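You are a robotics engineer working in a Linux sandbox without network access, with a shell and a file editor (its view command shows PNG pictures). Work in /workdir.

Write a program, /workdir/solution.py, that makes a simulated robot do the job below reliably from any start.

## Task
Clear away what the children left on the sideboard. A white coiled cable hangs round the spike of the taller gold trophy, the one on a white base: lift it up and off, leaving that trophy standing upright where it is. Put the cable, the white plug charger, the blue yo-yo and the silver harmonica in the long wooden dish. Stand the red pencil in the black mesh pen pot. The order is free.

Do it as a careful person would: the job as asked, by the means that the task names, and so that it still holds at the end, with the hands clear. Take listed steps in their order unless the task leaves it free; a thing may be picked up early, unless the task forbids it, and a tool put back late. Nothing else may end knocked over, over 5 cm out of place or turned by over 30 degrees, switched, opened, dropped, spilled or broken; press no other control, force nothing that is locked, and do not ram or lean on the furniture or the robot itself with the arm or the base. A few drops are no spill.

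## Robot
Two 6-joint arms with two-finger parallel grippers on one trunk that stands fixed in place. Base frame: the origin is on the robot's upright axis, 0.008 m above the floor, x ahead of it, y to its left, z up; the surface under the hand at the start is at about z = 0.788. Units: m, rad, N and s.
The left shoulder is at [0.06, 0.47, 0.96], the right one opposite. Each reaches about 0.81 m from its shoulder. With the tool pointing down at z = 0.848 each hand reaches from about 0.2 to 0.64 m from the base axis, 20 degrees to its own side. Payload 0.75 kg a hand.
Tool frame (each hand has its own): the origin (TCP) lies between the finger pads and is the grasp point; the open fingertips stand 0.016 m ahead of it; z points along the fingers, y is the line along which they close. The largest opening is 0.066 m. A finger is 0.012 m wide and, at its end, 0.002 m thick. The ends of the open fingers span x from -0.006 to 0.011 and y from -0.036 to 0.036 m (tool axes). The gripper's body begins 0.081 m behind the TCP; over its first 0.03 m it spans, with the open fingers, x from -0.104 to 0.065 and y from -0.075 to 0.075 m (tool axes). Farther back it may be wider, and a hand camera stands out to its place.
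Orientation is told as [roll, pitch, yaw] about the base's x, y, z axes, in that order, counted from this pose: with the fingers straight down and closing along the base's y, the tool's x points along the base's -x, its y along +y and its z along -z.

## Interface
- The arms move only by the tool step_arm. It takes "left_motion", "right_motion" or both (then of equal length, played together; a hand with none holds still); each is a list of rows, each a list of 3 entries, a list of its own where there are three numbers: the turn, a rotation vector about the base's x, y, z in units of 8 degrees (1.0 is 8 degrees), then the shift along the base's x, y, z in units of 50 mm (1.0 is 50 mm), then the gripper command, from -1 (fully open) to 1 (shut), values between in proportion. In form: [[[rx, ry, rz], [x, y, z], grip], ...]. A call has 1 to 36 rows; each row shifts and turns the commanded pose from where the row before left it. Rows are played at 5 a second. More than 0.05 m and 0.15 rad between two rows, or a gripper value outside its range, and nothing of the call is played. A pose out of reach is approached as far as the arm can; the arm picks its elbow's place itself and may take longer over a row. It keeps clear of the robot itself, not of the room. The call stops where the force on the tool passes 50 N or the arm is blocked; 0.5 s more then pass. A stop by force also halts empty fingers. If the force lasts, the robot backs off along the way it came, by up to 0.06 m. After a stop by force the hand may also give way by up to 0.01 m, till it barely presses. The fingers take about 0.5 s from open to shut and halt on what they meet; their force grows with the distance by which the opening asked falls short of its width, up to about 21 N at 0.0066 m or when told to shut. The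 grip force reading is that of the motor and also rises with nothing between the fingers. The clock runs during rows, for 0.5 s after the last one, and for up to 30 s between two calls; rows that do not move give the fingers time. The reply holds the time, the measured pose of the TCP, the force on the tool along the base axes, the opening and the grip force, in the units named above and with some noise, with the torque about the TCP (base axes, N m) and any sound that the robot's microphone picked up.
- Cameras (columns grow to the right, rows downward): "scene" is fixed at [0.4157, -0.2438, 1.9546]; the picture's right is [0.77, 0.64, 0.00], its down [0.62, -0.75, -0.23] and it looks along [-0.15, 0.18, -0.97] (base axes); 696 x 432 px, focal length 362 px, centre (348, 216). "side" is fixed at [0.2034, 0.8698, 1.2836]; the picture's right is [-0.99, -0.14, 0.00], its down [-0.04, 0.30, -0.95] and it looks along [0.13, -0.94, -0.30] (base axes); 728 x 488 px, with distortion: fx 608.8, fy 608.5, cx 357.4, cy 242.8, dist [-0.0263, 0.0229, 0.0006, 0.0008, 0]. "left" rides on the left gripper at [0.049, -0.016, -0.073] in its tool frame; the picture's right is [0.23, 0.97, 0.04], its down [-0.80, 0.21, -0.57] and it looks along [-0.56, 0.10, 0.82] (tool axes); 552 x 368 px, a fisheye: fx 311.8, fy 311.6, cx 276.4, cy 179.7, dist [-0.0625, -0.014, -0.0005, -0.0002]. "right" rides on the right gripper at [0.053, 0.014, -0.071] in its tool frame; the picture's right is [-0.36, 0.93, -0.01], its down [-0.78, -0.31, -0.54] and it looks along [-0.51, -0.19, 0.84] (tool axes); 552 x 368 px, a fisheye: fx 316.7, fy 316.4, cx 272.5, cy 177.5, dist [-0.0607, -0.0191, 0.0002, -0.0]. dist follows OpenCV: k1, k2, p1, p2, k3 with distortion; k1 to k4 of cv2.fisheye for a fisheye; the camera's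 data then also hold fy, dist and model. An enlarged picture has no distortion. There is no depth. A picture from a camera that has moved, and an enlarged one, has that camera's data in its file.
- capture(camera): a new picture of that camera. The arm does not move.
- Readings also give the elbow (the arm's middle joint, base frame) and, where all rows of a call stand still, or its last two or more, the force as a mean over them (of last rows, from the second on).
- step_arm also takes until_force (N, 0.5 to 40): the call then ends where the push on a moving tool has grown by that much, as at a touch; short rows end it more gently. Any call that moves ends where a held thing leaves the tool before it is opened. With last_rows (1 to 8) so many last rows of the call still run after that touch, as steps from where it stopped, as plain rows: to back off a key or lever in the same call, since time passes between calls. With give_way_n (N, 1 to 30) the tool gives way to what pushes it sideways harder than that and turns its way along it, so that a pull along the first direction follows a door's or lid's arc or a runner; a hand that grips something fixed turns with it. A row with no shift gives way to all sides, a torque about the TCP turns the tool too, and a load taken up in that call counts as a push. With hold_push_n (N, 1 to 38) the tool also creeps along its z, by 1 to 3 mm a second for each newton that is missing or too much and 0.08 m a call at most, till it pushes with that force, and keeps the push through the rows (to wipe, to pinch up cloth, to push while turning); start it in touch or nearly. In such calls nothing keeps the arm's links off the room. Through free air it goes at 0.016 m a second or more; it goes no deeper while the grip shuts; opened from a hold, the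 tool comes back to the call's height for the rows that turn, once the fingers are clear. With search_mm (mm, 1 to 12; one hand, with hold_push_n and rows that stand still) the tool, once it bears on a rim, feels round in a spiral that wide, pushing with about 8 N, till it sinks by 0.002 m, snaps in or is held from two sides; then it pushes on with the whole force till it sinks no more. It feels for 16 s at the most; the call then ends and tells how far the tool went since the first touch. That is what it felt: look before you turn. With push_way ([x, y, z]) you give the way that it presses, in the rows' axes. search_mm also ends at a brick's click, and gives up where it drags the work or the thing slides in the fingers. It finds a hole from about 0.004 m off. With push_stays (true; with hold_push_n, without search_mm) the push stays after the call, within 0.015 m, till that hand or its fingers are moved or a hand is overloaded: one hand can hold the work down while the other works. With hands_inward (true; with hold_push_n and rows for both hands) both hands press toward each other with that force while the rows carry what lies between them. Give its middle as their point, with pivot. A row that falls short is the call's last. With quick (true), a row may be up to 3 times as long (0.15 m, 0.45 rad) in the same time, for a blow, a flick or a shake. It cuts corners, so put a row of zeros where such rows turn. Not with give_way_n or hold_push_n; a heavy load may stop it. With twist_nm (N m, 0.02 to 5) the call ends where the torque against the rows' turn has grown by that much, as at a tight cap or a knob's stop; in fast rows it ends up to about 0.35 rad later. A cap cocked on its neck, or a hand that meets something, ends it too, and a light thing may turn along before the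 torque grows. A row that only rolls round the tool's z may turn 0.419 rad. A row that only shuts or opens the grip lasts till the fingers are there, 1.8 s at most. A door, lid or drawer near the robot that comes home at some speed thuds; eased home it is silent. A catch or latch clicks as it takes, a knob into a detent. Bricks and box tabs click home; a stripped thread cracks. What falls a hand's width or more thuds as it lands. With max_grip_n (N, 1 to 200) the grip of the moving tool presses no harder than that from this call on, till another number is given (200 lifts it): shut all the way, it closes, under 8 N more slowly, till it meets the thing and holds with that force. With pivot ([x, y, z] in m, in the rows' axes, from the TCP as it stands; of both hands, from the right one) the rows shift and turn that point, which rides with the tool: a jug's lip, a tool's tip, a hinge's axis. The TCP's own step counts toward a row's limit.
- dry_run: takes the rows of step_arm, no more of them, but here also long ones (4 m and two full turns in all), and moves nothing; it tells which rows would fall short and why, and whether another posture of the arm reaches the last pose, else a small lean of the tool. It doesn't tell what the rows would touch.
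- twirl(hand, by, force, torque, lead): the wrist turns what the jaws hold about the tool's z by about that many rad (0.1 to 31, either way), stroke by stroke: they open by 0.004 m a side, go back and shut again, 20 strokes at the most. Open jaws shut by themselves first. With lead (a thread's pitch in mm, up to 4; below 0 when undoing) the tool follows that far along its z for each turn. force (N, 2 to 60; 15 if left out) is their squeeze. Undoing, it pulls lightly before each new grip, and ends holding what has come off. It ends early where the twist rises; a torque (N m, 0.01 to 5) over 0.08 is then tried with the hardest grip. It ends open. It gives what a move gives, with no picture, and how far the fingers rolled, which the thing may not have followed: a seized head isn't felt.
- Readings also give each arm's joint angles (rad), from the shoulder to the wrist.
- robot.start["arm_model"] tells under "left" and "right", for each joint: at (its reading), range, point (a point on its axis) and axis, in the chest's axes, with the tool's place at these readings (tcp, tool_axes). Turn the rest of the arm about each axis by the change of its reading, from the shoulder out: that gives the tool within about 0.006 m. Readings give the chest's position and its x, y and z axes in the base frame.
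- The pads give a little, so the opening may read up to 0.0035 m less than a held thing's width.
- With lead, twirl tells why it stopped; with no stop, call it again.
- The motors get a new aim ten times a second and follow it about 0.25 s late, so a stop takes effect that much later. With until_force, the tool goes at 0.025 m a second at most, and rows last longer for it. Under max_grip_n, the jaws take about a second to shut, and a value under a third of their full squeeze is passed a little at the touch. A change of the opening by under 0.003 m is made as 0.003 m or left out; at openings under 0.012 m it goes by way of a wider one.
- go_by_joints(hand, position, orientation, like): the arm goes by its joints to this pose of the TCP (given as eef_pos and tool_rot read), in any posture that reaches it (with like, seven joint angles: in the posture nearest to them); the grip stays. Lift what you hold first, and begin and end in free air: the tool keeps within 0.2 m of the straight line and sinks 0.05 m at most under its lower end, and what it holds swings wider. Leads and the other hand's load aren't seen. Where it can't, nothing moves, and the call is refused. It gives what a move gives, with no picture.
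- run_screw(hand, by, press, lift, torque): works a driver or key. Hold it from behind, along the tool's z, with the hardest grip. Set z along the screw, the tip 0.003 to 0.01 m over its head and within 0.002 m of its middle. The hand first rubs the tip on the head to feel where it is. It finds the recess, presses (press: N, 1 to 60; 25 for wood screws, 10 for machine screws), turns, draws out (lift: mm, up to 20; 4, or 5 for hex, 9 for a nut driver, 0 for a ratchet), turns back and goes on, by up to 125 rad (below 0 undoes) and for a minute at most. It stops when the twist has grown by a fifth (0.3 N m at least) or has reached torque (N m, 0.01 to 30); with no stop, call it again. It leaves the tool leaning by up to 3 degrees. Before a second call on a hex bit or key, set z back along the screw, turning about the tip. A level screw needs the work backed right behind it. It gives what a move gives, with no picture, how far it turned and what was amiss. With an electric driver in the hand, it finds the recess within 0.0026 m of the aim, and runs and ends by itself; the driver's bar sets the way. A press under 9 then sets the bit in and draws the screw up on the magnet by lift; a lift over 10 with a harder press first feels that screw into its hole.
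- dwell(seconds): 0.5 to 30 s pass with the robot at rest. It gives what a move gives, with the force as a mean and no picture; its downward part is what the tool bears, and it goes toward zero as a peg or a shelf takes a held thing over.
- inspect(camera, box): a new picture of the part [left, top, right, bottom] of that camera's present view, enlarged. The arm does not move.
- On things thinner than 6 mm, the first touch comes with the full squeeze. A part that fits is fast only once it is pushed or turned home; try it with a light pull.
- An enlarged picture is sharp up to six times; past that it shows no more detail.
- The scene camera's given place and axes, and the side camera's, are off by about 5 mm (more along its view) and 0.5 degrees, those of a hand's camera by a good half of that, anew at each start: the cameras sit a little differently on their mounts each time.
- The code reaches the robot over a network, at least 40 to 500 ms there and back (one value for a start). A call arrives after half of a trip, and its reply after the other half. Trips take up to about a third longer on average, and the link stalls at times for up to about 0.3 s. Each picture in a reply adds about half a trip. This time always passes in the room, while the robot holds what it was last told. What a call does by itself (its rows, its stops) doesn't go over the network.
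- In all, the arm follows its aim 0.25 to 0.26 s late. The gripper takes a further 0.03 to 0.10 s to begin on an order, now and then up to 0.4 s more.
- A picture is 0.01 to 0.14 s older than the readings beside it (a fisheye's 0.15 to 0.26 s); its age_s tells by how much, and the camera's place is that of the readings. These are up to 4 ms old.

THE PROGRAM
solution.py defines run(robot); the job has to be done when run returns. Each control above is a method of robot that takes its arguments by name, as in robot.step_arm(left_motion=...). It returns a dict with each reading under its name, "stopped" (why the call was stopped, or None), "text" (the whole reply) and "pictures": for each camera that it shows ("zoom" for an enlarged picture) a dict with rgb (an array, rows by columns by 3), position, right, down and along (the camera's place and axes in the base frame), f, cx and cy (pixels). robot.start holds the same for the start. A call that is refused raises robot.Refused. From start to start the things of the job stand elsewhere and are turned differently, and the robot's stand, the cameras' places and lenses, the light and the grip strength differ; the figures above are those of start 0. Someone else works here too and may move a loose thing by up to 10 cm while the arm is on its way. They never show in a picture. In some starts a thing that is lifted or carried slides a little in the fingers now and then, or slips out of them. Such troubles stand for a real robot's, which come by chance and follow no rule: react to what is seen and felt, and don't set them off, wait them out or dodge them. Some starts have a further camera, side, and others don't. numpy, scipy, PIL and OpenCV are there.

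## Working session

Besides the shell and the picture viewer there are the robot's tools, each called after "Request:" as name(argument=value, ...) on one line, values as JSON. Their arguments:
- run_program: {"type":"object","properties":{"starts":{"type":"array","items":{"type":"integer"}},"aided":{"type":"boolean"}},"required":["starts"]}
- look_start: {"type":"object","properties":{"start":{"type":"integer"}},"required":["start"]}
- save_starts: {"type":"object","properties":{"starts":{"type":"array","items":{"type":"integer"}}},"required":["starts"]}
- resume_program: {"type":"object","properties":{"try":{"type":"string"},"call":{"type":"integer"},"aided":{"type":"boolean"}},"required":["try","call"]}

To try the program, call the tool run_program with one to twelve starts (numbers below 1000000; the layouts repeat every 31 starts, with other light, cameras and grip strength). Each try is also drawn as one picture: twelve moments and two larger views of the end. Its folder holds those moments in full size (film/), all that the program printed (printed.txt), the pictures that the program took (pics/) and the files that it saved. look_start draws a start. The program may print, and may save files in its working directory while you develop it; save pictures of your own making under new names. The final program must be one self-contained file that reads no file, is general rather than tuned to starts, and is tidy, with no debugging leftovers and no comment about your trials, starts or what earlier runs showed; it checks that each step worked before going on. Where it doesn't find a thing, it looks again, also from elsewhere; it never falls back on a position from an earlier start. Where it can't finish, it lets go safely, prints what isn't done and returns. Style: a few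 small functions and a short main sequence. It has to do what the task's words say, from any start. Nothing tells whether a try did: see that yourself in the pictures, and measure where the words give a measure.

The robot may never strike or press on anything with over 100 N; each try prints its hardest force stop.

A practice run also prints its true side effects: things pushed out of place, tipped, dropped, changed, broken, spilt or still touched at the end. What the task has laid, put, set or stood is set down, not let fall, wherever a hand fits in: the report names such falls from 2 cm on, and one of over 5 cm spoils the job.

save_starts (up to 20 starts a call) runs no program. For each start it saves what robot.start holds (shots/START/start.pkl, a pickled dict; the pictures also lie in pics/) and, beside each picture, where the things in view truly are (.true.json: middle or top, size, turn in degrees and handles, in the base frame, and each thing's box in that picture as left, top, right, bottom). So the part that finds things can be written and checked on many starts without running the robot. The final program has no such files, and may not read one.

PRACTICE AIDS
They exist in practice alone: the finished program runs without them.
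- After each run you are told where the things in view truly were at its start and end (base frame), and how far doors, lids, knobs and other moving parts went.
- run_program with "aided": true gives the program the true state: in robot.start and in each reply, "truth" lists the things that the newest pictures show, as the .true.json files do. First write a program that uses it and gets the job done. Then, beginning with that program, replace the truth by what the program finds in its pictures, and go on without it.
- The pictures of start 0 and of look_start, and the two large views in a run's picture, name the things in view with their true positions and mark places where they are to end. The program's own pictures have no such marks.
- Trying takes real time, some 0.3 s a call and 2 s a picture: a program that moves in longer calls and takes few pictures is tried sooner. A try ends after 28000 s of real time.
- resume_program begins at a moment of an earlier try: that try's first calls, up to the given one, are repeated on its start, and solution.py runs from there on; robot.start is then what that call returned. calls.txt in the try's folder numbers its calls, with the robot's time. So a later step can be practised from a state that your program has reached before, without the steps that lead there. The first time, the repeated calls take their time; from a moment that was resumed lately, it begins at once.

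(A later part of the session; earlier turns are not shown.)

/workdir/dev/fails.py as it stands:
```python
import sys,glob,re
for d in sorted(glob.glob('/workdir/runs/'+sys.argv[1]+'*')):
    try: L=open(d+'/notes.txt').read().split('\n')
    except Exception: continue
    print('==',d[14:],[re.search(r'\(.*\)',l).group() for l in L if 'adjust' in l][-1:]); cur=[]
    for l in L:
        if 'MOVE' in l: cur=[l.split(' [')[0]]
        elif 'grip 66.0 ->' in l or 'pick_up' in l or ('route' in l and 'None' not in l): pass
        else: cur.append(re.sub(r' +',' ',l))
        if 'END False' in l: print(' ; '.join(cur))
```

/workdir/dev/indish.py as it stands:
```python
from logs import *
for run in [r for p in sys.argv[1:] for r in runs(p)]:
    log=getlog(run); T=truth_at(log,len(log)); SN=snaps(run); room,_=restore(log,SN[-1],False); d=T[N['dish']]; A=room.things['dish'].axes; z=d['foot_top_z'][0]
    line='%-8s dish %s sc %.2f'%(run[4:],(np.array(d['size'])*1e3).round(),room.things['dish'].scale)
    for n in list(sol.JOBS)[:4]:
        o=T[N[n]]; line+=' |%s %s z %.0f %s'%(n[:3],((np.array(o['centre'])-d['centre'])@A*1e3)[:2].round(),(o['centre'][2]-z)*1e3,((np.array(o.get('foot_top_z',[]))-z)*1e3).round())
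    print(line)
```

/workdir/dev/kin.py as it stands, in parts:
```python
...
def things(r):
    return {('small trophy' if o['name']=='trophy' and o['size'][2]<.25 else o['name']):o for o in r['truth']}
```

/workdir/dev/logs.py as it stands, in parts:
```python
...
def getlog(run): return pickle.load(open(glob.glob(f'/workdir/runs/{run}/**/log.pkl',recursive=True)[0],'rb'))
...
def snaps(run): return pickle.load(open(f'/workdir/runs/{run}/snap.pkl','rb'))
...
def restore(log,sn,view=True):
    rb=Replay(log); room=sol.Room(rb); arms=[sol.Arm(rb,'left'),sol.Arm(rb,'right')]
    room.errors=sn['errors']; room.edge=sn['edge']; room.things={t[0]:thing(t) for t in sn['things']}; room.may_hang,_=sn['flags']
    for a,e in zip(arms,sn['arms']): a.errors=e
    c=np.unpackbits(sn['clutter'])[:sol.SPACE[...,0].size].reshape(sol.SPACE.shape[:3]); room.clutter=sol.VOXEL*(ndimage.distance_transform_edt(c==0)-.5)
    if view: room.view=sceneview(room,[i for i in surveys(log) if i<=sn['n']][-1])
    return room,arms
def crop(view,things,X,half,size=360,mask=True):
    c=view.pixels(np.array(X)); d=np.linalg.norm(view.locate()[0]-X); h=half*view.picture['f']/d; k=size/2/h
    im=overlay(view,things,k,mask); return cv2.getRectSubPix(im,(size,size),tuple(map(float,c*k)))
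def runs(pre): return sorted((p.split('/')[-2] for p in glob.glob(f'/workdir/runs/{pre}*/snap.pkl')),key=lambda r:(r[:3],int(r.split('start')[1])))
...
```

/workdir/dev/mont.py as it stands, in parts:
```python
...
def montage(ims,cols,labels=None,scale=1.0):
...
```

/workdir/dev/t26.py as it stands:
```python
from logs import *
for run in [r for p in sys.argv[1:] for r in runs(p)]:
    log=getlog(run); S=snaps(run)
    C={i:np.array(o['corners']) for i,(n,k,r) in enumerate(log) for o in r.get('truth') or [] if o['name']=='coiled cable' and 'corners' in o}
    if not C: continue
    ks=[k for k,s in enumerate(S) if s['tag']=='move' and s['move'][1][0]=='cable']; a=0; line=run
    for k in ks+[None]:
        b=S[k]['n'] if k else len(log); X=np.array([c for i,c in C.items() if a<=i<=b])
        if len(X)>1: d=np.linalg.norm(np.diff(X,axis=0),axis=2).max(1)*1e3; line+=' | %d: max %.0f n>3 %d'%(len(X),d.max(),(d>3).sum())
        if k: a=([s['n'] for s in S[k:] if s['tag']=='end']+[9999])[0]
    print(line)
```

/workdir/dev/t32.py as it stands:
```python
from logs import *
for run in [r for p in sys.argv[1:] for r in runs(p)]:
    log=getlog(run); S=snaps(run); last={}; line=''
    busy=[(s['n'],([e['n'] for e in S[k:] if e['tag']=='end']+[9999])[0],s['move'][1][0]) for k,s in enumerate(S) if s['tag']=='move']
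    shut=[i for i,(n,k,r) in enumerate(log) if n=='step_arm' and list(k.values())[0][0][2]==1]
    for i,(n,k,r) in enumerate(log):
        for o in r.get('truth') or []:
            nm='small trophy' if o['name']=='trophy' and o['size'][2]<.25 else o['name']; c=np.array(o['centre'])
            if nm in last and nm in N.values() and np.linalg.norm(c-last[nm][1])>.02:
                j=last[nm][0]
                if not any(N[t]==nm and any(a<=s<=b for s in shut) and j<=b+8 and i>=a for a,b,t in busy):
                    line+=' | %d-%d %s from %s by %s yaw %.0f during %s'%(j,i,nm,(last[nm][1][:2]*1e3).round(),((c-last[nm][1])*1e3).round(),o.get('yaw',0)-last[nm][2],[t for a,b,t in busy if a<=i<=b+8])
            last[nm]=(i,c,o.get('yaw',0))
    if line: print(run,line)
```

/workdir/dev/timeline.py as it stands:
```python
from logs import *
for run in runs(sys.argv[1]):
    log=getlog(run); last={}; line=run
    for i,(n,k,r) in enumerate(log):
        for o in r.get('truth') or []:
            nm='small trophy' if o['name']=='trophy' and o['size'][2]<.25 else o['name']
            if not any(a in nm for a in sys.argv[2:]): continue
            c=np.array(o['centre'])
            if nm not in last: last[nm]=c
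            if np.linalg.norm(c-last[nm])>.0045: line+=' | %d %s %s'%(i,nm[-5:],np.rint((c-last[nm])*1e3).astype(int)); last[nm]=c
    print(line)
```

Request:
run_program(starts=[93,96,35,68,38,70,71,79,80,52,57,90], aided=true)

```text
start 93: the program ran to its end; ended at 624 s after 314 calls; force stops 0; side effects: none; picture: runs/013_start93/film.png
truly, at the start (base frame, m): coiled cable middle [0.43, 0.278, 1.018]; carved wooden dish middle [0.492, -0.257, 0.81], turned -109.0 degrees; plug charger middle [0.412, 0.14, 0.799], turned -130.0 degrees; yo-yo middle [0.282, 0.027, 0.805], turned 94.0 degrees; harmonica middle [0.335, -0.134, 0.798], turned -171.0 degrees; coloured pencil middle [0.435, -0.036, 0.791], turned -90.0 degrees; pen pot middle [0.338, -0.326, 0.836], turned 122.0 degrees; trophy middle [0.428, 0.289, 0.961], turned -85.0 degrees; framed certificate middle [0.675, 0.117, 0.912], turned -92.0 degrees
truly, at the end (base frame, m): coiled cable middle [0.483, -0.287, 0.801]; carved wooden dish middle [0.491, -0.263, 0.81], turned -108.0 degrees; plug charger middle [0.477, -0.342, 0.813], turned -6.0 degrees; yo-yo middle [0.517, -0.202, 0.813], turned 39.0 degrees; harmonica middle [0.482, -0.294, 0.82], turned -155.0 degrees; coloured pencil middle [0.34, -0.328, 0.867], turned 164.0 degrees; pen pot middle [0.338, -0.326, 0.836], turned 122.0 degrees; trophy middle [0.428, 0.293, 0.961], turned -85.0 degrees
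truly, parts that move: disc player power button slides from 0 (shut) to 3 (open) mm: -0 at the start, -0 to -0 on the way, -0 at the end; disc player play button slides from 0 (shut) to 3 (open) mm: -0 at the start, -0 to -0 on the way, -0 at the end; disc player eject button slides from 0 (shut) to 3 (open) mm: -0 at the start, -0 to -0 on the way, -0 at the end; sliding window catch slides from 0 (shut) to 20 (open) mm: 20 at the start, 20 to 20 on the way, 20 at the end
l:cab>tab r:cab>dis r:yo->dis FAIL r:yo->dis r:cha>dis FAIL r:cha>dis FAIL r:har>dis r:pen>pen r:cha>dis

start 96: the program ran to its end; ended at 561 s after 260 calls; force stops 0; side effects: none; picture: runs/013_start96/film.png
truly, at the start (base frame, m): coiled cable middle [0.391, 0.224, 1.024]; carved wooden dish middle [0.435, -0.208, 0.829], turned -101.0 degrees; plug charger middle [0.555, 0.105, 0.816], turned -83.0 degrees; yo-yo middle [0.366, 0.099, 0.822], turned 174.0 degrees; harmonica middle [0.297, -0.011, 0.814], turned -95.0 degrees; coloured pencil middle [0.428, 0.0, 0.808], turned -94.0 degrees; pen pot middle [0.262, -0.14, 0.853], turned -10.0 degrees; trophy middle [0.396, 0.232, 0.969], turned -139.0 degrees; framed certificate middle [0.626, 0.141, 0.926], turned -87.0 degrees
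truly, at the end (base frame, m): coiled cable middle [0.435, -0.205, 0.82]; carved wooden dish middle [0.434, -0.208, 0.829], turned -102.0 degrees; plug charger middle [0.415, -0.292, 0.825], turned -37.0 degrees; yo-yo middle [0.45, -0.129, 0.831], turned 145.0 degrees; harmonica middle [0.433, -0.19, 0.838], turned -61.0 degrees; coloured pencil middle [0.264, -0.13, 0.872], turned -164.0 degrees; pen pot middle [0.262, -0.14, 0.853], turned -10.0 degrees; trophy middle [0.395, 0.23, 0.969], turned -139.0 degrees
truly, parts that move: disc player power button slides from 0 (shut) to 3 (open) mm: -0 at the start, -0 to -0 on the way, -0 at the end; disc player play button slides from 0 (shut) to 3 (open) mm: -0 at the start, -0 to -0 on the way, -0 at the end; disc player eject button slides from 0 (shut) to 3 (open) mm: -0 at the start, -0 to -0 on the way, -0 at the end; sliding window catch slides from 0 (shut) to 20 (open) mm: 20 at the start, 20 to 20 on the way, 20 at the end; sideboard second sliding door slides from 0 (shut) to 580 (open) mm: 0 at the start, 0 to 0 on the way, 0 at the end
l:cab>tab r:cab>dis r:yo->dis l:cha>tab r:cha>dis r:har>dis r:pen>pen

start 35: the program ran to its end; ended at 437 s after 231 calls; force stops 0; side effects: none; picture: runs/013_start35/film.png
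truly, at the start (base frame, m): coiled cable middle [0.562, 0.337, 1.025]; carved wooden dish middle [0.558, -0.243, 0.822], turned -63.0 degrees; plug charger middle [0.521, 0.012, 0.809], turned 18.0 degrees; yo-yo middle [0.368, 0.13, 0.817], turned 135.0 degrees; harmonica middle [0.302, -0.163, 0.808], turned -8.0 degrees; coloured pencil middle [0.436, -0.039, 0.801], turned -96.0 degrees; pen pot middle [0.299, -0.261, 0.847], turned -177.0 degrees; trophy middle [0.551, 0.338, 0.968], turned -4.0 degrees; disc player eject button middle [0.454, 0.643, 0.828], slid to -0.0 (shut 0.0, open 0.003); disc player play button middle [0.445, 0.556, 0.828], slid to -0.0 (shut 0.0, open 0.003); disc player power button middle [0.442, 0.522, 0.828], slid to -0.0 (shut 0.0, open 0.003); disc tray middle [0.538, 0.733, 0.822], slid to 0.0 (shut 0.0, open 0.148); disc player middle [0.568, 0.659, 0.826], turned -96.0 degrees
truly, at the end (base frame, m): coiled cable middle [0.551, -0.248, 0.813]; carved wooden dish middle [0.557, -0.252, 0.822], turned -63.0 degrees; plug charger middle [0.595, -0.329, 0.818], turned -5.0 degrees; yo-yo middle [0.524, -0.177, 0.826], turned 144.0 degrees; harmonica middle [0.545, -0.233, 0.831], turned 57.0 degrees; coloured pencil middle [0.298, -0.251, 0.865], turned -121.0 degrees; pen pot middle [0.299, -0.261, 0.847], turned -177.0 degrees; trophy middle [0.551, 0.338, 0.968], turned -4.0 degrees
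truly, parts that move: disc player eject button slides from 0 (shut) to 3 (open) mm: -0 at the start, -0 to -0 on the way, -0 at the end; disc player play button slides from 0 (shut) to 3 (open) mm: -0 at the start, -0 to -0 on the way, -0 at the end; disc player power button slides from 0 (shut) to 3 (open) mm: -0 at the start, -0 to -0 on the way, -0 at the end; disc tray slides from 0 (shut) to 148 (open) mm: 0 at the start, 0 to 0 on the way, 0 at the end; sliding window catch slides from 0 (shut) to 20 (open) mm: 20 at the start, 20 to 20 on the way, 20 at the end; sideboard second sliding door slides from 0 (shut) to 580 (open) mm: 0 at the start, 0 to 0 on the way, 0 at the end
l:cab>tab r:cab>dis r:yo->dis r:cha>dis r:har>dis r:pen>pen

start 68: the program ran to its end; ended at 571 s after 292 calls; force stops 0; side effects: none; picture: runs/013_start68/film.png
truly, at the start (base frame, m): coiled cable middle [0.546, 0.381, 1.031]; carved wooden dish middle [0.592, -0.098, 0.827], turned -100.0 degrees; plug charger middle [0.551, 0.107, 0.816], turned 71.0 degrees; yo-yo middle [0.336, 0.22, 0.82], turned 168.0 degrees; harmonica middle [0.422, -0.158, 0.814], turned 49.0 degrees; coloured pencil middle [0.445, 0.005, 0.807], turned -92.0 degrees; pen pot middle [0.38, -0.32, 0.853], turned -136.0 degrees; trophy middle [0.553, 0.384, 0.974], turned -166.0 degrees; disc player eject button middle [0.418, 0.686, 0.834], slid to -0.0 (shut 0.0, open 0.003); disc player play button middle [0.414, 0.599, 0.834], slid to -0.0 (shut 0.0, open 0.003); disc player power button middle [0.413, 0.564, 0.834], slid to -0.0 (shut 0.0, open 0.003); disc tray middle [0.496, 0.781, 0.828], slid to 0.0 (shut 0.0, open 0.148); disc player middle [0.53, 0.71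, 0.832], turned -92.0 degrees
truly, at the end (base frame, m): coiled cable middle [0.59, -0.136, 0.818]; carved wooden dish middle [0.594, -0.101, 0.827], turned -98.0 degrees; plug charger middle [0.568, -0.173, 0.841], turned 63.0 degrees; yo-yo middle [0.6, -0.027, 0.829], turned 154.0 degrees; harmonica middle [0.59, -0.135, 0.836], turned 135.0 degrees; coloured pencil middle [0.385, -0.329, 0.872], turned 49.0 degrees; pen pot middle [0.38, -0.32, 0.853], turned -136.0 degrees; trophy middle [0.56, 0.388, 0.974], turned -166.0 degrees
truly, parts that move: disc player eject button slides from 0 (shut) to 3 (open) mm: -0 at the start, -0 to -0 on the way, -0 at the end; disc player play button slides from 0 (shut) to 3 (open) mm: -0 at the start, -0 to -0 on the way, -0 at the end; disc player power button slides from 0 (shut) to 3 (open) mm: -0 at the start, -0 to -0 on the way, -0 at the end; disc tray slides from 0 (shut) to 148 (open) mm: 0 at the start, 0 to 0 on the way, 0 at the end; sliding window catch slides from 0 (shut) to 20 (open) mm: 20 at the start, 20 to 20 on the way, 20 at the end; louvred window shutter slides from 0 (shut) to 560 (open) mm: 0 at the start, 0 to 0 on the way, 0 at the end; sideboard second sliding door slides from 0 (shut) to 580 (open) mm: 0 at the start, 0 to 0 on the way, 0 at the end
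l:cab>tab r:cab>dis r:yo->dis FAIL r:yo->dis l:cha>tab r:cha>dis r:har>dis r:pen>pen

start 38: the program ran to its end; ended at 610 s after 275 calls; force stops 0; side effects: none; picture: runs/013_start38/film.png
truly, at the start (base frame, m): coiled cable middle [0.551, 0.321, 1.02]; carved wooden dish middle [0.498, -0.182, 0.814], turned 97.0 degrees; plug charger middle [0.508, 0.184, 0.802], turned -69.0 degrees; yo-yo middle [0.373, 0.236, 0.809], turned 150.0 degrees; harmonica middle [0.342, -0.127, 0.801], turned 31.0 degrees; coloured pencil middle [0.444, 0.038, 0.794], turned -90.0 degrees; pen pot middle [0.345, -0.225, 0.839], turned -62.0 degrees; trophy middle [0.561, 0.317, 0.962], turned 157.0 degrees; disc player play button middle [0.388, 0.631, 0.82], slid to -0.0 (shut 0.0, open 0.003); disc player eject button middle [0.388, 0.718, 0.82], slid to -0.0 (shut 0.0, open 0.003); disc player power button middle [0.388, 0.596, 0.82], slid to -0.0 (shut 0.0, open 0.003); disc player middle [0.5, 0.746, 0.818], turned -90.0 degrees; disc tray middle [0.462, 0.816, 0.815], slid to 0.0 (shut 0.0, open 0.148)
truly, at the end (base frame, m): coiled cable middle [0.501, -0.206, 0.805]; carved wooden dish middle [0.497, -0.18, 0.814], turned 96.0 degrees; plug charger middle [0.496, -0.269, 0.82], turned -32.0 degrees; yo-yo middle [0.485, -0.101, 0.819], turned -39.0 degrees; harmonica middle [0.503, -0.223, 0.824], turned 131.0 degrees; coloured pencil middle [0.348, -0.216, 0.858], turned 104.0 degrees; pen pot middle [0.345, -0.225, 0.839], turned -62.0 degrees; trophy middle [0.561, 0.317, 0.962], turned 157.0 degrees
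truly, parts that move: disc player play button slides from 0 (shut) to 3 (open) mm: -0 at the start, -0 to -0 on the way, -0 at the end; disc player eject button slides from 0 (shut) to 3 (open) mm: -0 at the start, -0 to -0 on the way, -0 at the end; disc player power button slides from 0 (shut) to 3 (open) mm: -0 at the start, -0 to -0 on the way, -0 at the end; disc tray slides from 0 (shut) to 148 (open) mm: 0 at the start, 0 to 0 on the way, 0 at the end; sliding window catch slides from 0 (shut) to 20 (open) mm: 20 at the start, 20 to 20 on the way, 20 at the end; louvred window shutter slides from 0 (shut) to 560 (open) mm: 0 at the start, 0 to 0 on the way, 0 at the end
l:cab>tab r:cab>dis l:yo->dis l:cha>tab r:cha>dis r:har>dis r:pen>pen

start 70: the program ran to its end; ended at 557 s after 261 calls; force stops 0; side effects: none; picture: runs/013_start70/film.png
truly, at the start (base frame, m): coiled cable middle [0.4, 0.162, 1.033]; carved wooden dish middle [0.55, -0.109, 0.824], turned -91.0 degrees; plug charger middle [0.499, 0.083, 0.811], turned -33.0 degrees; yo-yo middle [0.287, 0.092, 0.817], turned 138.0 degrees; harmonica middle [0.323, -0.146, 0.811], turned 112.0 degrees; coloured pencil middle [0.424, -0.012, 0.803], turned -90.0 degrees; pen pot middle [0.306, -0.299, 0.849], turned 13.0 degrees; trophy middle [0.391, 0.161, 0.975], turned -6.0 degrees; framed certificate middle [0.652, 0.149, 0.93], turned -90.0 degrees
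truly, at the end (base frame, m): coiled cable middle [0.555, -0.104, 0.815]; carved wooden dish middle [0.55, -0.108, 0.824], turned -91.0 degrees; plug charger middle [0.55, -0.194, 0.823], turned -12.0 degrees; yo-yo middle [0.548, -0.029, 0.826], turned 141.0 degrees; harmonica middle [0.556, -0.089, 0.834], turned -128.0 degrees; coloured pencil middle [0.313, -0.289, 0.868], turned 180.0 degrees; pen pot middle [0.307, -0.299, 0.849], turned 13.0 degrees; trophy middle [0.389, 0.16, 0.975], turned -7.0 degrees
truly, parts that move: disc player power button slides from 0 (shut) to 3 (open) mm: -0 at the start, -0 to -0 on the way, -0 at the end; disc player play button slides from 0 (shut) to 3 (open) mm: -0 at the start, -0 to -0 on the way, -0 at the end; sliding window catch slides from 0 (shut) to 20 (open) mm: 20 at the start, 20 to 20 on the way, 20 at the end
l:cab>tab r:cab>dis r:yo->dis FAIL r:yo->dis r:cha>dis r:har>dis r:pen>pen

start 71: the program ran to its end; ended at 523 s after 278 calls; force stops 0; side effects: none; picture: runs/013_start71/film.png
truly, at the start (base frame, m): coiled cable middle [0.595, 0.278, 1.02]; carved wooden dish middle [0.673, -0.24, 0.814], turned -84.0 degrees; plug charger middle [0.61, 0.098, 0.803], turned -10.0 degrees; yo-yo middle [0.374, 0.004, 0.809], turned 176.0 degrees; harmonica middle [0.382, -0.13, 0.801], turned 87.0 degrees; coloured pencil middle [0.502, -0.055, 0.794], turned -83.0 degrees; pen pot middle [0.467, -0.175, 0.84], turned -13.0 degrees; trophy middle [0.589, 0.286, 0.963], turned -62.0 degrees; disc player eject button middle [0.372, 0.615, 0.821], slid to -0.0 (shut 0.0, open 0.003); disc player play button middle [0.382, 0.528, 0.821], slid to -0.0 (shut 0.0, open 0.003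); disc tray middle [0.435, 0.721, 0.815], slid to 0.0 (shut 0.0, open 0.148); disc player power button middle [0.386, 0.494, 0.821], slid to -0.0 (shut 0.0, open 0.003); disc player middle [0.48, 0.655, 0.819], turned -83.0 degrees
truly, at the end (base frame, m): coiled cable middle [0.676, -0.232, 0.805]; carved wooden dish middle [0.675, -0.239, 0.814], turned -82.0 degrees; plug charger middle [0.686, -0.32, 0.811], turned -148.0 degrees; yo-yo middle [0.664, -0.159, 0.821], turned -109.0 degrees; harmonica middle [0.675, -0.22, 0.823], turned -125.0 degrees; coloured pencil middle [0.484, -0.157, 0.867], turned 157.0 degrees; pen pot middle [0.467, -0.175, 0.84], turned -13.0 degrees; trophy middle [0.589, 0.286, 0.963], turned -62.0 degrees
truly, parts that move: disc player eject button slides from 0 (shut) to 3 (open) mm: -0 at the start, -0 to -0 on the way, -0 at the end; disc player play button slides from 0 (shut) to 3 (open) mm: -0 at the start, -0 to -0 on the way, -0 at the end; disc tray slides from 0 (shut) to 148 (open) mm: 0 at the start, 0 to 0 on the way, 0 at the end; disc player power button slides from 0 (shut) to 3 (open) mm: -0 at the start, -0 to -0 on the way, -0 at the end; sliding window catch slides from 0 (shut) to 20 (open) mm: 20 at the start, 20 to 20 on the way, 20 at the end; louvred window shutter slides from 0 (shut) to 560 (open) mm: 0 at the start, 0 to 0 on the way, 0 at the end; sideboard second sliding door slides from 0 (shut) to 580 (open) mm: 0 at the start, 0 to 0 on the way, 0 at the end
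l:cab>tab r:cab>dis r:yo->dis l:cha>tab r:cha>dis r:har>dis r:pen>pen

start 79: the program ran to its end; ended at 584 s after 301 calls; force stops 0; side effects: none; picture: runs/013_start79/film.png
truly, at the start (base frame, m): coiled cable middle [0.554, 0.346, 1.034]; carved wooden dish middle [0.567, -0.038, 0.828], turned -97.0 degrees; plug charger middle [0.493, 0.226, 0.816], turned 120.0 degrees; yo-yo middle [0.341, 0.317, 0.821], turned -30.0 degrees; harmonica middle [0.377, 0.039, 0.814], turned 15.0 degrees; coloured pencil middle [0.478, 0.098, 0.807], turned -94.0 degrees; pen pot middle [0.344, -0.217, 0.853], turned -4.0 degrees; trophy middle [0.564, 0.35, 0.976], turned -166.0 degrees; television middle [0.399, -0.751, 1.056], turned -95.0 degrees; disc player play button middle [0.471, 0.693, 0.834], slid to -0.0 (shut 0.0, open 0.003); disc player power button middle [0.468, 0.658, 0.834], slid to -0.0 (shut 0.0, open 0.003); disc player eject button middle [0.478, 0.78, 0.834], slid to -0.0 (shut 0.0, open 0.003)
truly, at the end (base frame, m): coiled cable middle [0.55, -0.098, 0.84]; carved wooden dish middle [0.563, -0.04, 0.828], turned -98.0 degrees; plug charger middle [0.564, -0.104, 0.826], turned -31.0 degrees; yo-yo middle [0.574, 0.038, 0.83], turned -162.0 degrees; harmonica middle [0.565, -0.033, 0.823], turned 41.0 degrees; coloured pencil middle [0.342, -0.228, 0.871], turned 5.0 degrees; pen pot middle [0.344, -0.217, 0.853], turned -4.0 degrees; trophy middle [0.565, 0.35, 0.977], turned -166.0 degrees
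truly, parts that move: disc player play button slides from 0 (shut) to 3 (open) mm: -0 at the start, -0 to -0 on the way, -0 at the end; disc player power button slides from 0 (shut) to 3 (open) mm: -0 at the start, -0 to -0 on the way, -0 at the end; disc player eject button slides from 0 (shut) to 3 (open) mm: -0 at the start, -0 to -0 on the way, -0 at the end; sideboard second sliding door slides from 0 (shut) to 580 (open) mm: 0 at the start, 0 to 0 on the way, 0 at the end; orange disc case lid turns from 0 (shut) to 100 (open) degrees: -0 at the start, -0 to -0 on the way, -0 at the end
l:cab>tab r:cab>dis FAIL r:cab>dis FAIL l:yo->dis l:cha>dis FAIL l:cha>dis r:har>dis l:pen>pen r:cab>dis

start 80: the program ran to its end; ended at 517 s after 260 calls; force stops 0; side effects: none; picture: runs/013_start80/film.png
truly, at the start (base frame, m): coiled cable middle [0.471, 0.107, 1.013]; carved wooden dish middle [0.602, -0.243, 0.812], turned 92.0 degrees; plug charger middle [0.39, 0.094, 0.801], turned 149.0 degrees; yo-yo middle [0.343, 0.179, 0.806], turned -69.0 degrees; harmonica middle [0.405, -0.204, 0.799], turned -44.0 degrees; coloured pencil middle [0.449, -0.06, 0.793], turned -91.0 degrees; pen pot middle [0.381, -0.317, 0.838], turned 135.0 degrees; trophy middle [0.482, 0.111, 0.957], turned -168.0 degrees; disc player eject button middle [0.403, 0.62, 0.819], slid to -0.0 (shut 0.0, open 0.003); disc player play button middle [0.402, 0.533, 0.819], slid to -0.0 (shut 0.0, open 0.003); disc player power button middle [0.402, 0.498, 0.819], slid to -0.0 (shut 0.0, open 0.003); disc tray middle [0.478, 0.718, 0.814], slid to 0.0 (shut 0.0, open 0.148); disc player middle [0.515, 0.647, 0.817], turned -91.0 degrees
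truly, at the end (base frame, m): coiled cable middle [0.598, -0.247, 0.803]; carved wooden dish middle [0.6, -0.247, 0.812], turned 92.0 degrees; plug charger middle [0.603, -0.311, 0.809], turned 103.0 degrees; yo-yo middle [0.591, -0.174, 0.815], turned -77.0 degrees; harmonica middle [0.599, -0.232, 0.821], turned 51.0 degrees; coloured pencil middle [0.384, -0.307, 0.857], turned 151.0 degrees; pen pot middle [0.381, -0.317, 0.838], turned 135.0 degrees; trophy middle [0.482, 0.111, 0.957], turned -168.0 degrees
truly, parts that move: disc player eject button slides from 0 (shut) to 3 (open) mm: -0 at the start, -0 to -0 on the way, -0 at the end; disc player play button slides from 0 (shut) to 3 (open) mm: -0 at the start, -0 to -0 on the way, -0 at the end; disc player power button slides from 0 (shut) to 3 (open) mm: -0 at the start, -0 to -0 on the way, -0 at the end; disc tray slides from 0 (shut) to 148 (open) mm: 0 at the start, 0 to 0 on the way, 0 at the end; sliding window catch slides from 0 (shut) to 20 (open) mm: 20 at the start, 20 to 20 on the way, 20 at the end; sideboard second sliding door slides from 0 (shut) to 580 (open) mm: 0 at the start, 0 to 0 on the way, 0 at the end
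l:cab>tab r:cab>dis r:yo->dis FAIL r:yo->dis r:cha>dis r:har>dis r:pen>pen

start 52: the program ran to its end; ended at 549 s after 266 calls; force stops 0; side effects: none; picture: runs/013_start52/film.png
truly, at the start (base frame, m): coiled cable middle [0.553, 0.242, 1.022]; carved wooden dish middle [0.591, -0.173, 0.82], turned 105.0 degrees; plug charger middle [0.489, 0.15, 0.81], turned -58.0 degrees; yo-yo middle [0.365, 0.272, 0.817], turned 117.0 degrees; harmonica middle [0.289, -0.02, 0.809], turned 8.0 degrees; coloured pencil middle [0.443, 0.069, 0.801], turned -95.0 degrees; pen pot middle [0.325, -0.173, 0.846], turned -32.0 degrees; trophy middle [0.552, 0.25, 0.966], turned -88.0 degrees; disc player play button middle [0.445, 0.664, 0.827], slid to -0.0 (shut 0.0, open 0.003); disc player power button middle [0.442, 0.629, 0.827], slid to -0.0 (shut 0.0, open 0.003); disc player eject button middle [0.453, 0.751, 0.827], slid to -0.0 (shut 0.0, open 0.003)
truly, at the end (base frame, m): coiled cable middle [0.589, -0.161, 0.811]; carved wooden dish middle [0.587, -0.172, 0.82], turned 104.0 degrees; plug charger middle [0.607, -0.246, 0.819], turned -7.0 degrees; yo-yo middle [0.568, -0.092, 0.832], turned 4.0 degrees; harmonica middle [0.582, -0.153, 0.83], turned -120.0 degrees; coloured pencil middle [0.329, -0.166, 0.876], turned -26.0 degrees; pen pot middle [0.325, -0.173, 0.846], turned -32.0 degrees; trophy middle [0.552, 0.25, 0.966], turned -88.0 degrees
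truly, parts that move: disc player play button slides from 0 (shut) to 3 (open) mm: -0 at the start, -0 to -0 on the way, -0 at the end; disc player power button slides from 0 (shut) to 3 (open) mm: -0 at the start, -0 to -0 on the way, -0 at the end; disc player eject button slides from 0 (shut) to 3 (open) mm: -0 at the start, -0 to -0 on the way, -0 at the end; sliding window catch slides from 0 (shut) to 20 (open) mm: 20 at the start, 20 to 20 on the way, 20 at the end; sideboard second sliding door slides from 0 (shut) to 580 (open) mm: 0 at the start, 0 to 0 on the way, 0 at the end
l:cab>tab r:cab>dis l:yo->dis l:cha>tab r:cha>dis r:har>dis l:pen>pen

start 57: the program ran to its end; ended at 479 s after 234 calls; force stops 0; side effects: none; picture: runs/013_start57/film.png
truly, at the start (base frame, m): coiled cable middle [0.445, 0.265, 1.013]; carved wooden dish middle [0.493, -0.161, 0.821], turned -103.0 degrees; plug charger middle [0.332, 0.117, 0.807], turned 157.0 degrees; yo-yo middle [0.249, 0.088, 0.815], turned 72.0 degrees; harmonica middle [0.288, -0.077, 0.805], turned -5.0 degrees; coloured pencil middle [0.398, 0.035, 0.799], turned -89.0 degrees; pen pot middle [0.322, -0.249, 0.844], turned -17.0 degrees; trophy middle [0.44, 0.271, 0.959], turned -66.0 degrees; framed certificate middle [0.577, 0.2, 0.925], turned -120.0 degrees
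truly, at the end (base frame, m): coiled cable middle [0.494, -0.192, 0.811]; carved wooden dish middle [0.492, -0.163, 0.821], turned -103.0 degrees; plug charger middle [0.472, -0.259, 0.821], turned -29.0 degrees; yo-yo middle [0.512, -0.079, 0.824], turned 28.0 degrees; harmonica middle [0.489, -0.207, 0.83], turned -69.0 degrees; coloured pencil middle [0.322, -0.237, 0.863], turned -17.0 degrees; pen pot middle [0.322, -0.249, 0.844], turned -17.0 degrees; trophy middle [0.44, 0.271, 0.959], turned -66.0 degrees
truly, parts that move: disc player power button slides from 0 (shut) to 3 (open) mm: -0 at the start, -0 to -0 on the way, -0 at the end; sliding window catch slides from 0 (shut) to 20 (open) mm: 20 at the start, 20 to 20 on the way, 20 at the end; disc player play button slides from 0 (shut) to 3 (open) mm: -0 at the start, -0 to -0 on the way, -0 at the end
l:cab>tab r:cab>dis r:yo->dis FAIL r:yo->dis r:cha>dis r:har>dis l:pen>pen

start 90: the program ran to its end; ended at 575 s after 241 calls; force stops 0; side effects: none; picture: runs/013_start90/film.png
truly, at the start (base frame, m): coiled cable middle [0.524, 0.084, 1.018]; carved wooden dish middle [0.529, -0.144, 0.812], turned -92.0 degrees; plug charger middle [0.413, 0.125, 0.801], turned -121.0 degrees; yo-yo middle [0.301, -0.011, 0.807], turned 170.0 degrees; harmonica middle [0.296, -0.189, 0.8], turned -35.0 degrees; coloured pencil middle [0.434, -0.029, 0.792], turned -91.0 degrees; pen pot middle [0.375, -0.384, 0.838], turned 35.0 degrees; trophy middle [0.533, 0.087, 0.961], turned -172.0 degrees; disc player eject button middle [0.4, 0.652, 0.819], slid to -0.0 (shut 0.0, open 0.003); disc player play button middle [0.397, 0.565, 0.819], slid to -0.0 (shut 0.0, open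 0.003); disc player power button middle [0.396, 0.53, 0.819], slid to -0.0 (shut 0.0, open 0.003); disc tray middle [0.477, 0.748, 0.813], slid to 0.0 (shut 0.0, open 0.148); disc player middle [0.512, 0.677, 0.817], turned -91.0 degrees; disc player plug middle [0.708, 0.614, 0.855], turned -91.0 degrees; disc player cord middle [0.659, 0.576, 0.797]
truly, at the end (base frame, m): coiled cable middle [0.529, -0.168, 0.803]; carved wooden dish middle [0.529, -0.144, 0.812], turned -91.0 degrees; plug charger middle [0.529, -0.226, 0.819], turned 162.0 degrees; yo-yo middle [0.531, -0.07, 0.816], turned 122.0 degrees; harmonica middle [0.521, -0.176, 0.829], turned -111.0 degrees; coloured pencil middle [0.367, -0.392, 0.857], turned 11.0 degrees; pen pot middle [0.375, -0.384, 0.838], turned 35.0 degrees; trophy middle [0.533, 0.087, 0.961], turned -172.0 degrees
truly, parts that move: disc player eject button slides from 0 (shut) to 3 (open) mm: -0 at the start, -0 to -0 on the way, -0 at the end; disc player play button slides from 0 (shut) to 3 (open) mm: -0 at the start, -0 to -0 on the way, -0 at the end; disc player power button slides from 0 (shut) to 3 (open) mm: -0 at the start, -0 to -0 on the way, -0 at the end; disc tray slides from 0 (shut) to 148 (open) mm: 0 at the start, 0 to 0 on the way, 0 at the end; sliding window catch slides from 0 (shut) to 20 (open) mm: 20 at the start, 20 to 20 on the way, 20 at the end; sideboard second sliding door slides from 0 (shut) to 580 (open) mm: 0 at the start, 0 to 0 on the way, 0 at the end
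l:cab>tab r:cab>dis r:yo->dis r:cha>dis r:har>dis r:pen>pen
```

```bash
cd /workdir/dev && python3 t26.py 013; python3 indish.py 013; python3 fails.py 013 | cut -c1-900; python3 t32.py 013; python3 timeline.py 013 troph dish; cat > v29.py <<'E'
from logs import *
ims=[];lab=[]
for run in [r for p in sys.argv[1:] for r in runs(p)]:
    log=getlog(run); sn=[s for s in snaps(run) if s['tag']=='survey'][-1]
    room,arms=restore(log,sn); ims.append(crop(room.view,[],room.things['dish'].origin+[0,0,.03],.17,440,False)[80:360]); lab.append(run)
cv2.imwrite('../view/m1.png',montage(ims,4,lab))
E
python3 v29.py 013
```

```text
013_start35 | 63: max 105 n>3 14 | 5: max 0 n>3 0 | 116: max 14 n>3 2
013_start38 | 65: max 28 n>3 18 | 8: max 0 n>3 0 | 154: max 13 n>3 4
013_start52 | 63: max 89 n>3 51 | 7: max 0 n>3 0 | 150: max 14 n>3 2
013_start57 | 58: max 31 n>3 46 | 5: max 0 n>3 0 | 125: max 18 n>3 2
013_start68 | 65: max 25 n>3 60 | 8: max 0 n>3 0 | 172: max 26 n>3 6
013_start70 | 68: max 97 n>3 64 | 7: max 0 n>3 0 | 139: max 14 n>3 1
013_start71 | 69: max 17 n>3 23 | 7: max 0 n>3 0 | 157: max 13 n>3 3
013_start79 | 67: max 19 n>3 22 | 8: max 0 n>3 0 | 7: max 0 n>3 0 | 144: max 0 n>3 0 | 8: max 80 n>3 7
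013_start80 | 65: max 26 n>3 19 | 9: max 0 n>3 0 | 140: max 17 n>3 5
013_start90 | 64: max 91 n>3 29 | 7: max 0 n>3 0 | 123: max 13 n>3 5
013_start93 | 71: max 89 n>3 20 | 9: max 0 n>3 0 | 187: max 12 n>3 4
013_start96 | 68: max 18 n>3 29 | 5: max 0 n>3 0 | 139: max 14 n>3 3
start35  dish [303. 137.  48.] sc 1.02 |cab [6. 4.] z 15 [] |yo- [82. -4.] z 28 [ 9. 47.] |cha [-86.   0.] z 20 [ 9. 31.] |har [22.  2.] z 33 [23. 44.]
start38  dish [305. 138.  49.] sc 1.02 |cab [-26.  -1.] z 15 [] |yo- [80.  3.] z 29 [ 9. 48.] |cha [-88.  11.] z 30 [ 8. 52.] |har [-43.  -1.] z 34 [23. 44.]
start52  dish [288. 131.  46.] sc 0.95 |cab [10. -5.] z 14 [] |yo- [82. -1.] z 35 [12. 57.] |cha [-77.  -2.] z 22 [ 9. 35.] |har [20.  0.] z 33 [22. 45.]
start57  dish [321. 146.  51.] sc 1.08 |cab [-28.  -9.] z 16 [] |yo- [86. -0.] z 29 [10. 49.] |cha [-98.  -3.] z 26 [10. 42.] |har [-44.  -7.] z 35 [25. 45.]
start68  dish [290. 132.  46.] sc 0.97 |cab [-35.  -1.] z 14 [] |yo- [74.  5.] z 25 [ 8. 42.] |cha [-75.  15.] z 37 [14. 60.] |har [-34.  -1.] z 32 [22. 43.]
start70  dish [303. 137.  48.] sc 1.01 |cab [ 4. -5.] z 15 [] |yo- [79.  4.] z 26 [ 9. 43.] |cha [-86.  -2.] z 23 [ 7. 40.] |har [19. -6.] z 34 [23. 45.]
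start71  dish [293. 133.  47.] sc 0.98 |cab [ 7. -2.] z 14 [] |yo- [81.  0.] z 30 [ 5. 55.] |cha [-82.  -0.] z 20 [ 8. 33.] |har [19. -2.] z 32 [22. 42.]
start79  dish [304. 138.  48.] sc 1.02 |cab [-59.   4.] z 36 [] |yo- [79.  0.] z 26 [ 9. 43.] |cha [-63. -10.] z 22 [ 9. 34.] |har [ 7. -1.] z 19 [ 9. 29.]
start80  dish [281. 127.  45.] sc 0.93 |cab [0. 2.] z 14 [] |yo- [73.  7.] z 26 [ 9. 43.] |cha [-64.  -1.] z 20 [ 9. 32.] |har [15.  1.] z 32 [22. 42.]
start90  dish [291. 132.  46.] sc 0.98 |cab [-24.  -0.] z 14 [] |yo- [74. -1.] z 27 [ 8. 45.] |cha [-82.  -1.] z 30 [ 7. 53.] |har [-32.   8.] z 40 [15. 66.]
start93  dish [277. 126.  44.] sc 0.93 |cab [-25.   0.] z 14 [] |yo- [66. -6.] z 26 [ 9. 43.] |cha [-79. -11.] z 26 [ 9. 43.] |har [-32.  -1.] z 33 [22. 44.]
start96  dish [310. 141.  49.] sc 1.04 |cab [ 3. -0.] z 16 [] |yo- [81.  1.] z 27 [10. 45.] |cha [-86.   1.] z 21 [10. 33.] |har [17.  5.] z 34 [24. 44.]
== 013_start35 ['(74, np.float64(0.6))']
== 013_start38 ['(65, np.float64(0.59))']
== 013_start52 ['(61, np.float64(0.82))']
== 013_start57 ['(68, np.float64(0.79))']
[114 249.6] MOVE right yo-yo dish 1.2 ; [119 265.7] MISSED yo-yo ; [119 265.7] END False hover fix [0. 0. 0.] 0.91
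== 013_start68 ['(66, np.float64(0.69))']
[127 290.0] MOVE right yo-yo dish 5.6 ; [137 310.2] slide True [-0.6 0.6 0.9] [-12.1 -31.4 3.4] w 66.1 ; [138 311.9] grip 0.0 -> 58.2 ; [139 313.1] slide True [-0.2 1.8 2.8] [12.9 35.2 -6.2] w 58.2 ; [140 314.7] slide True [0.8 0.7 1.6] [ 2.7 5.1 -7.2] w 48.7 ; [141 315.6] STOP stopped in row 1 (right hand): the held thing left the tool; the commanded pose is now the measured one [] ; [141 315.6] set_down False cpu 0.0 ; [141 315.6] END False hover fix [ 0.4 -2.2 0. ] 0.71
== 013_start70 ['(61, np.float64(0.73))']
[130 281.2] MOVE right yo-yo dish 3.4 ; [134 300.9] MISSED yo-yo ; [134 300.9] END False hover fix [0. 0. 0.] 0.87
== 013_start71 ['(72, np.float64(0.61))']
== 013_start79 ['(65, np.float64(0.94))']
[100 230.8] MOVE right cable dish 1.2 ; [105 246.2] grip 24.7 -> 24.5 ; [109 250.1] slide False [-0. 3.1 9.9] [ 3.7 12.1 19.8] w 25.2 ; [110 251.1] grip 24.7 -> 25.2 ; [111 252.9] slide True [-1.8 -0.5 -1.6] [-0.9 -2.6 -9.2] w 24.5 ; [111 252.9] END False hover fix [ 2.1 -1. 0. ] 0.83
[117 256.3] MOVE right cable dish 1.1 ; [122 272.2] grip 24.7 -> 25.2 ; [126 276.2] slide False [-0.1 3.3 9.5] [ 1.1 8.8 18.4] w 25.8 ; [127 277.2] grip 24.7 -> 25.8 ; [128 279.0] slide True [-2.5 -0.6 -2.6] [-1.4 -2.9 -9.3] w 25.2 ; [128 279.0] END False hover fix [ 2.2 -0.4 0. ] 0.83
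[163 329.3] MOVE left charger dish 11.9 ; [168 354.0] grip 63.4 -> 66.0 ; [172 358.0] slide True [ 0.1 -0.1 -0.4] [-10.8 10.5 5.1] w 66.0 ; [173 359.4] grip 0.0 -> 0.0 ; [174 360.8] grip 63.4 -> 62.9 ; [175 362.8] slide True [-0.4 -0.6 -2. ] [-0.4 2.1 -8.5] w 62.9 ; [175 362.8] END False hover fix [-0.7 -1.3 0. ] 0.94
== 013_start80 ['(68, np.float64(0.7))']
[127 268.4] MOVE right yo-yo dish 4.7 ; [128 276.1] route ('right', None) cpu 1.1 ; [132 284.1] MISSED yo-yo ; [132 284.1] END False hover fix [0. 0. 0.] 0.86
== 013_start90 ['(62, np.float64(0.71))']
== 013_start93 ['(65, np.float64(0.63))']
[136 298.8] MOVE right yo-yo dish 1.5 ; [140 319.8] MISSED yo-yo ; [140 319.8] END False hover fix [0. 0. 0.] 0.88
[178 378.8] MOVE right charger dish 6.9 ; [183 403.9] grip 47.8 -> 47.7 ; [187 408.4] slide True [-0.1 -0.2 -0.7] [-16.2 -29.6 2.4] w 47.7 ; [188 409.7] grip 0.0 -> 34.4 ; [189 411.0] slide True [-0.5 1.5 1.4] [16.6 30.7 -5.4] w 34.4 ; [190 413.3] STOP stopped in row 5 (right hand): the held thing left the tool; the commanded pose is now the measured one [] ; [190 413.3] slide False [0.8 0.5 2.8] [2. 4.7 1.2] w 0.0 ; [190 413.3] END False hover fix [-1.2 -1.6 0. ] 0.91
[198 418.3] MOVE right charger dish 6.2 ; [203 444.9] grip 47.3 -> 47.7 ; [207 449.9] slide True [ 1. 0.1 -0.2] [-12. -23.7 3.4] w 47.7 ; [208 451.2] grip 0.0 -> 32.8 ; [209 452.6] slide True [-0.6 1.1 1. ] [ 8.7 18.6 -6.2] w 32.8 ; [210 455.0] STOP stopped in row 5 (right hand): the held thing left the tool; the commanded pose is now the measured one [] ; [210 455.0] slide False [ 0.1 -0.5 0.9] [2.3 3.9 1.6] w 0.0 ; [210 455.0] END False hover fix [-0.6 -2. 0. ] 0.94
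== 013_start96 ['(64, np.float64(0.71))']
013_start57  | 116-117 yo-yo from [249.  88.] by [ 19. -69.   0.] yaw 0 during ['cable', 'yo-yo']
013_start70  | 131-132 yo-yo from [287.  92.] by [14. 58.  0.] yaw -1 during ['yo-yo'] | 132-133 yo-yo from [301. 150.] by [ 9. 34.  0.] yaw 2 during ['yo-yo']
013_start80  | 130-131 yo-yo from [354. 180.] by [66.  4.  0.] yaw -1 during ['yo-yo']
013_start93  | 137-138 yo-yo from [282.  27.] by [39. -2.  0.] yaw 0 during ['yo-yo'] | 138-139 yo-yo from [321.  25.] by [55. -4.  0.] yaw 0 during ['yo-yo']
013_start35 | 170  dish [-1 -9  0]
013_start38
013_start52 | 145  dish [-1  5  0] | 201  dish [-3 -4  0]
013_start57
013_start68 | 79 rophy [7 4 0]
013_start70
013_start71
013_start79
013_start80
013_start90
013_start93 | 304  dish [-1 -6  1]
013_start96
```

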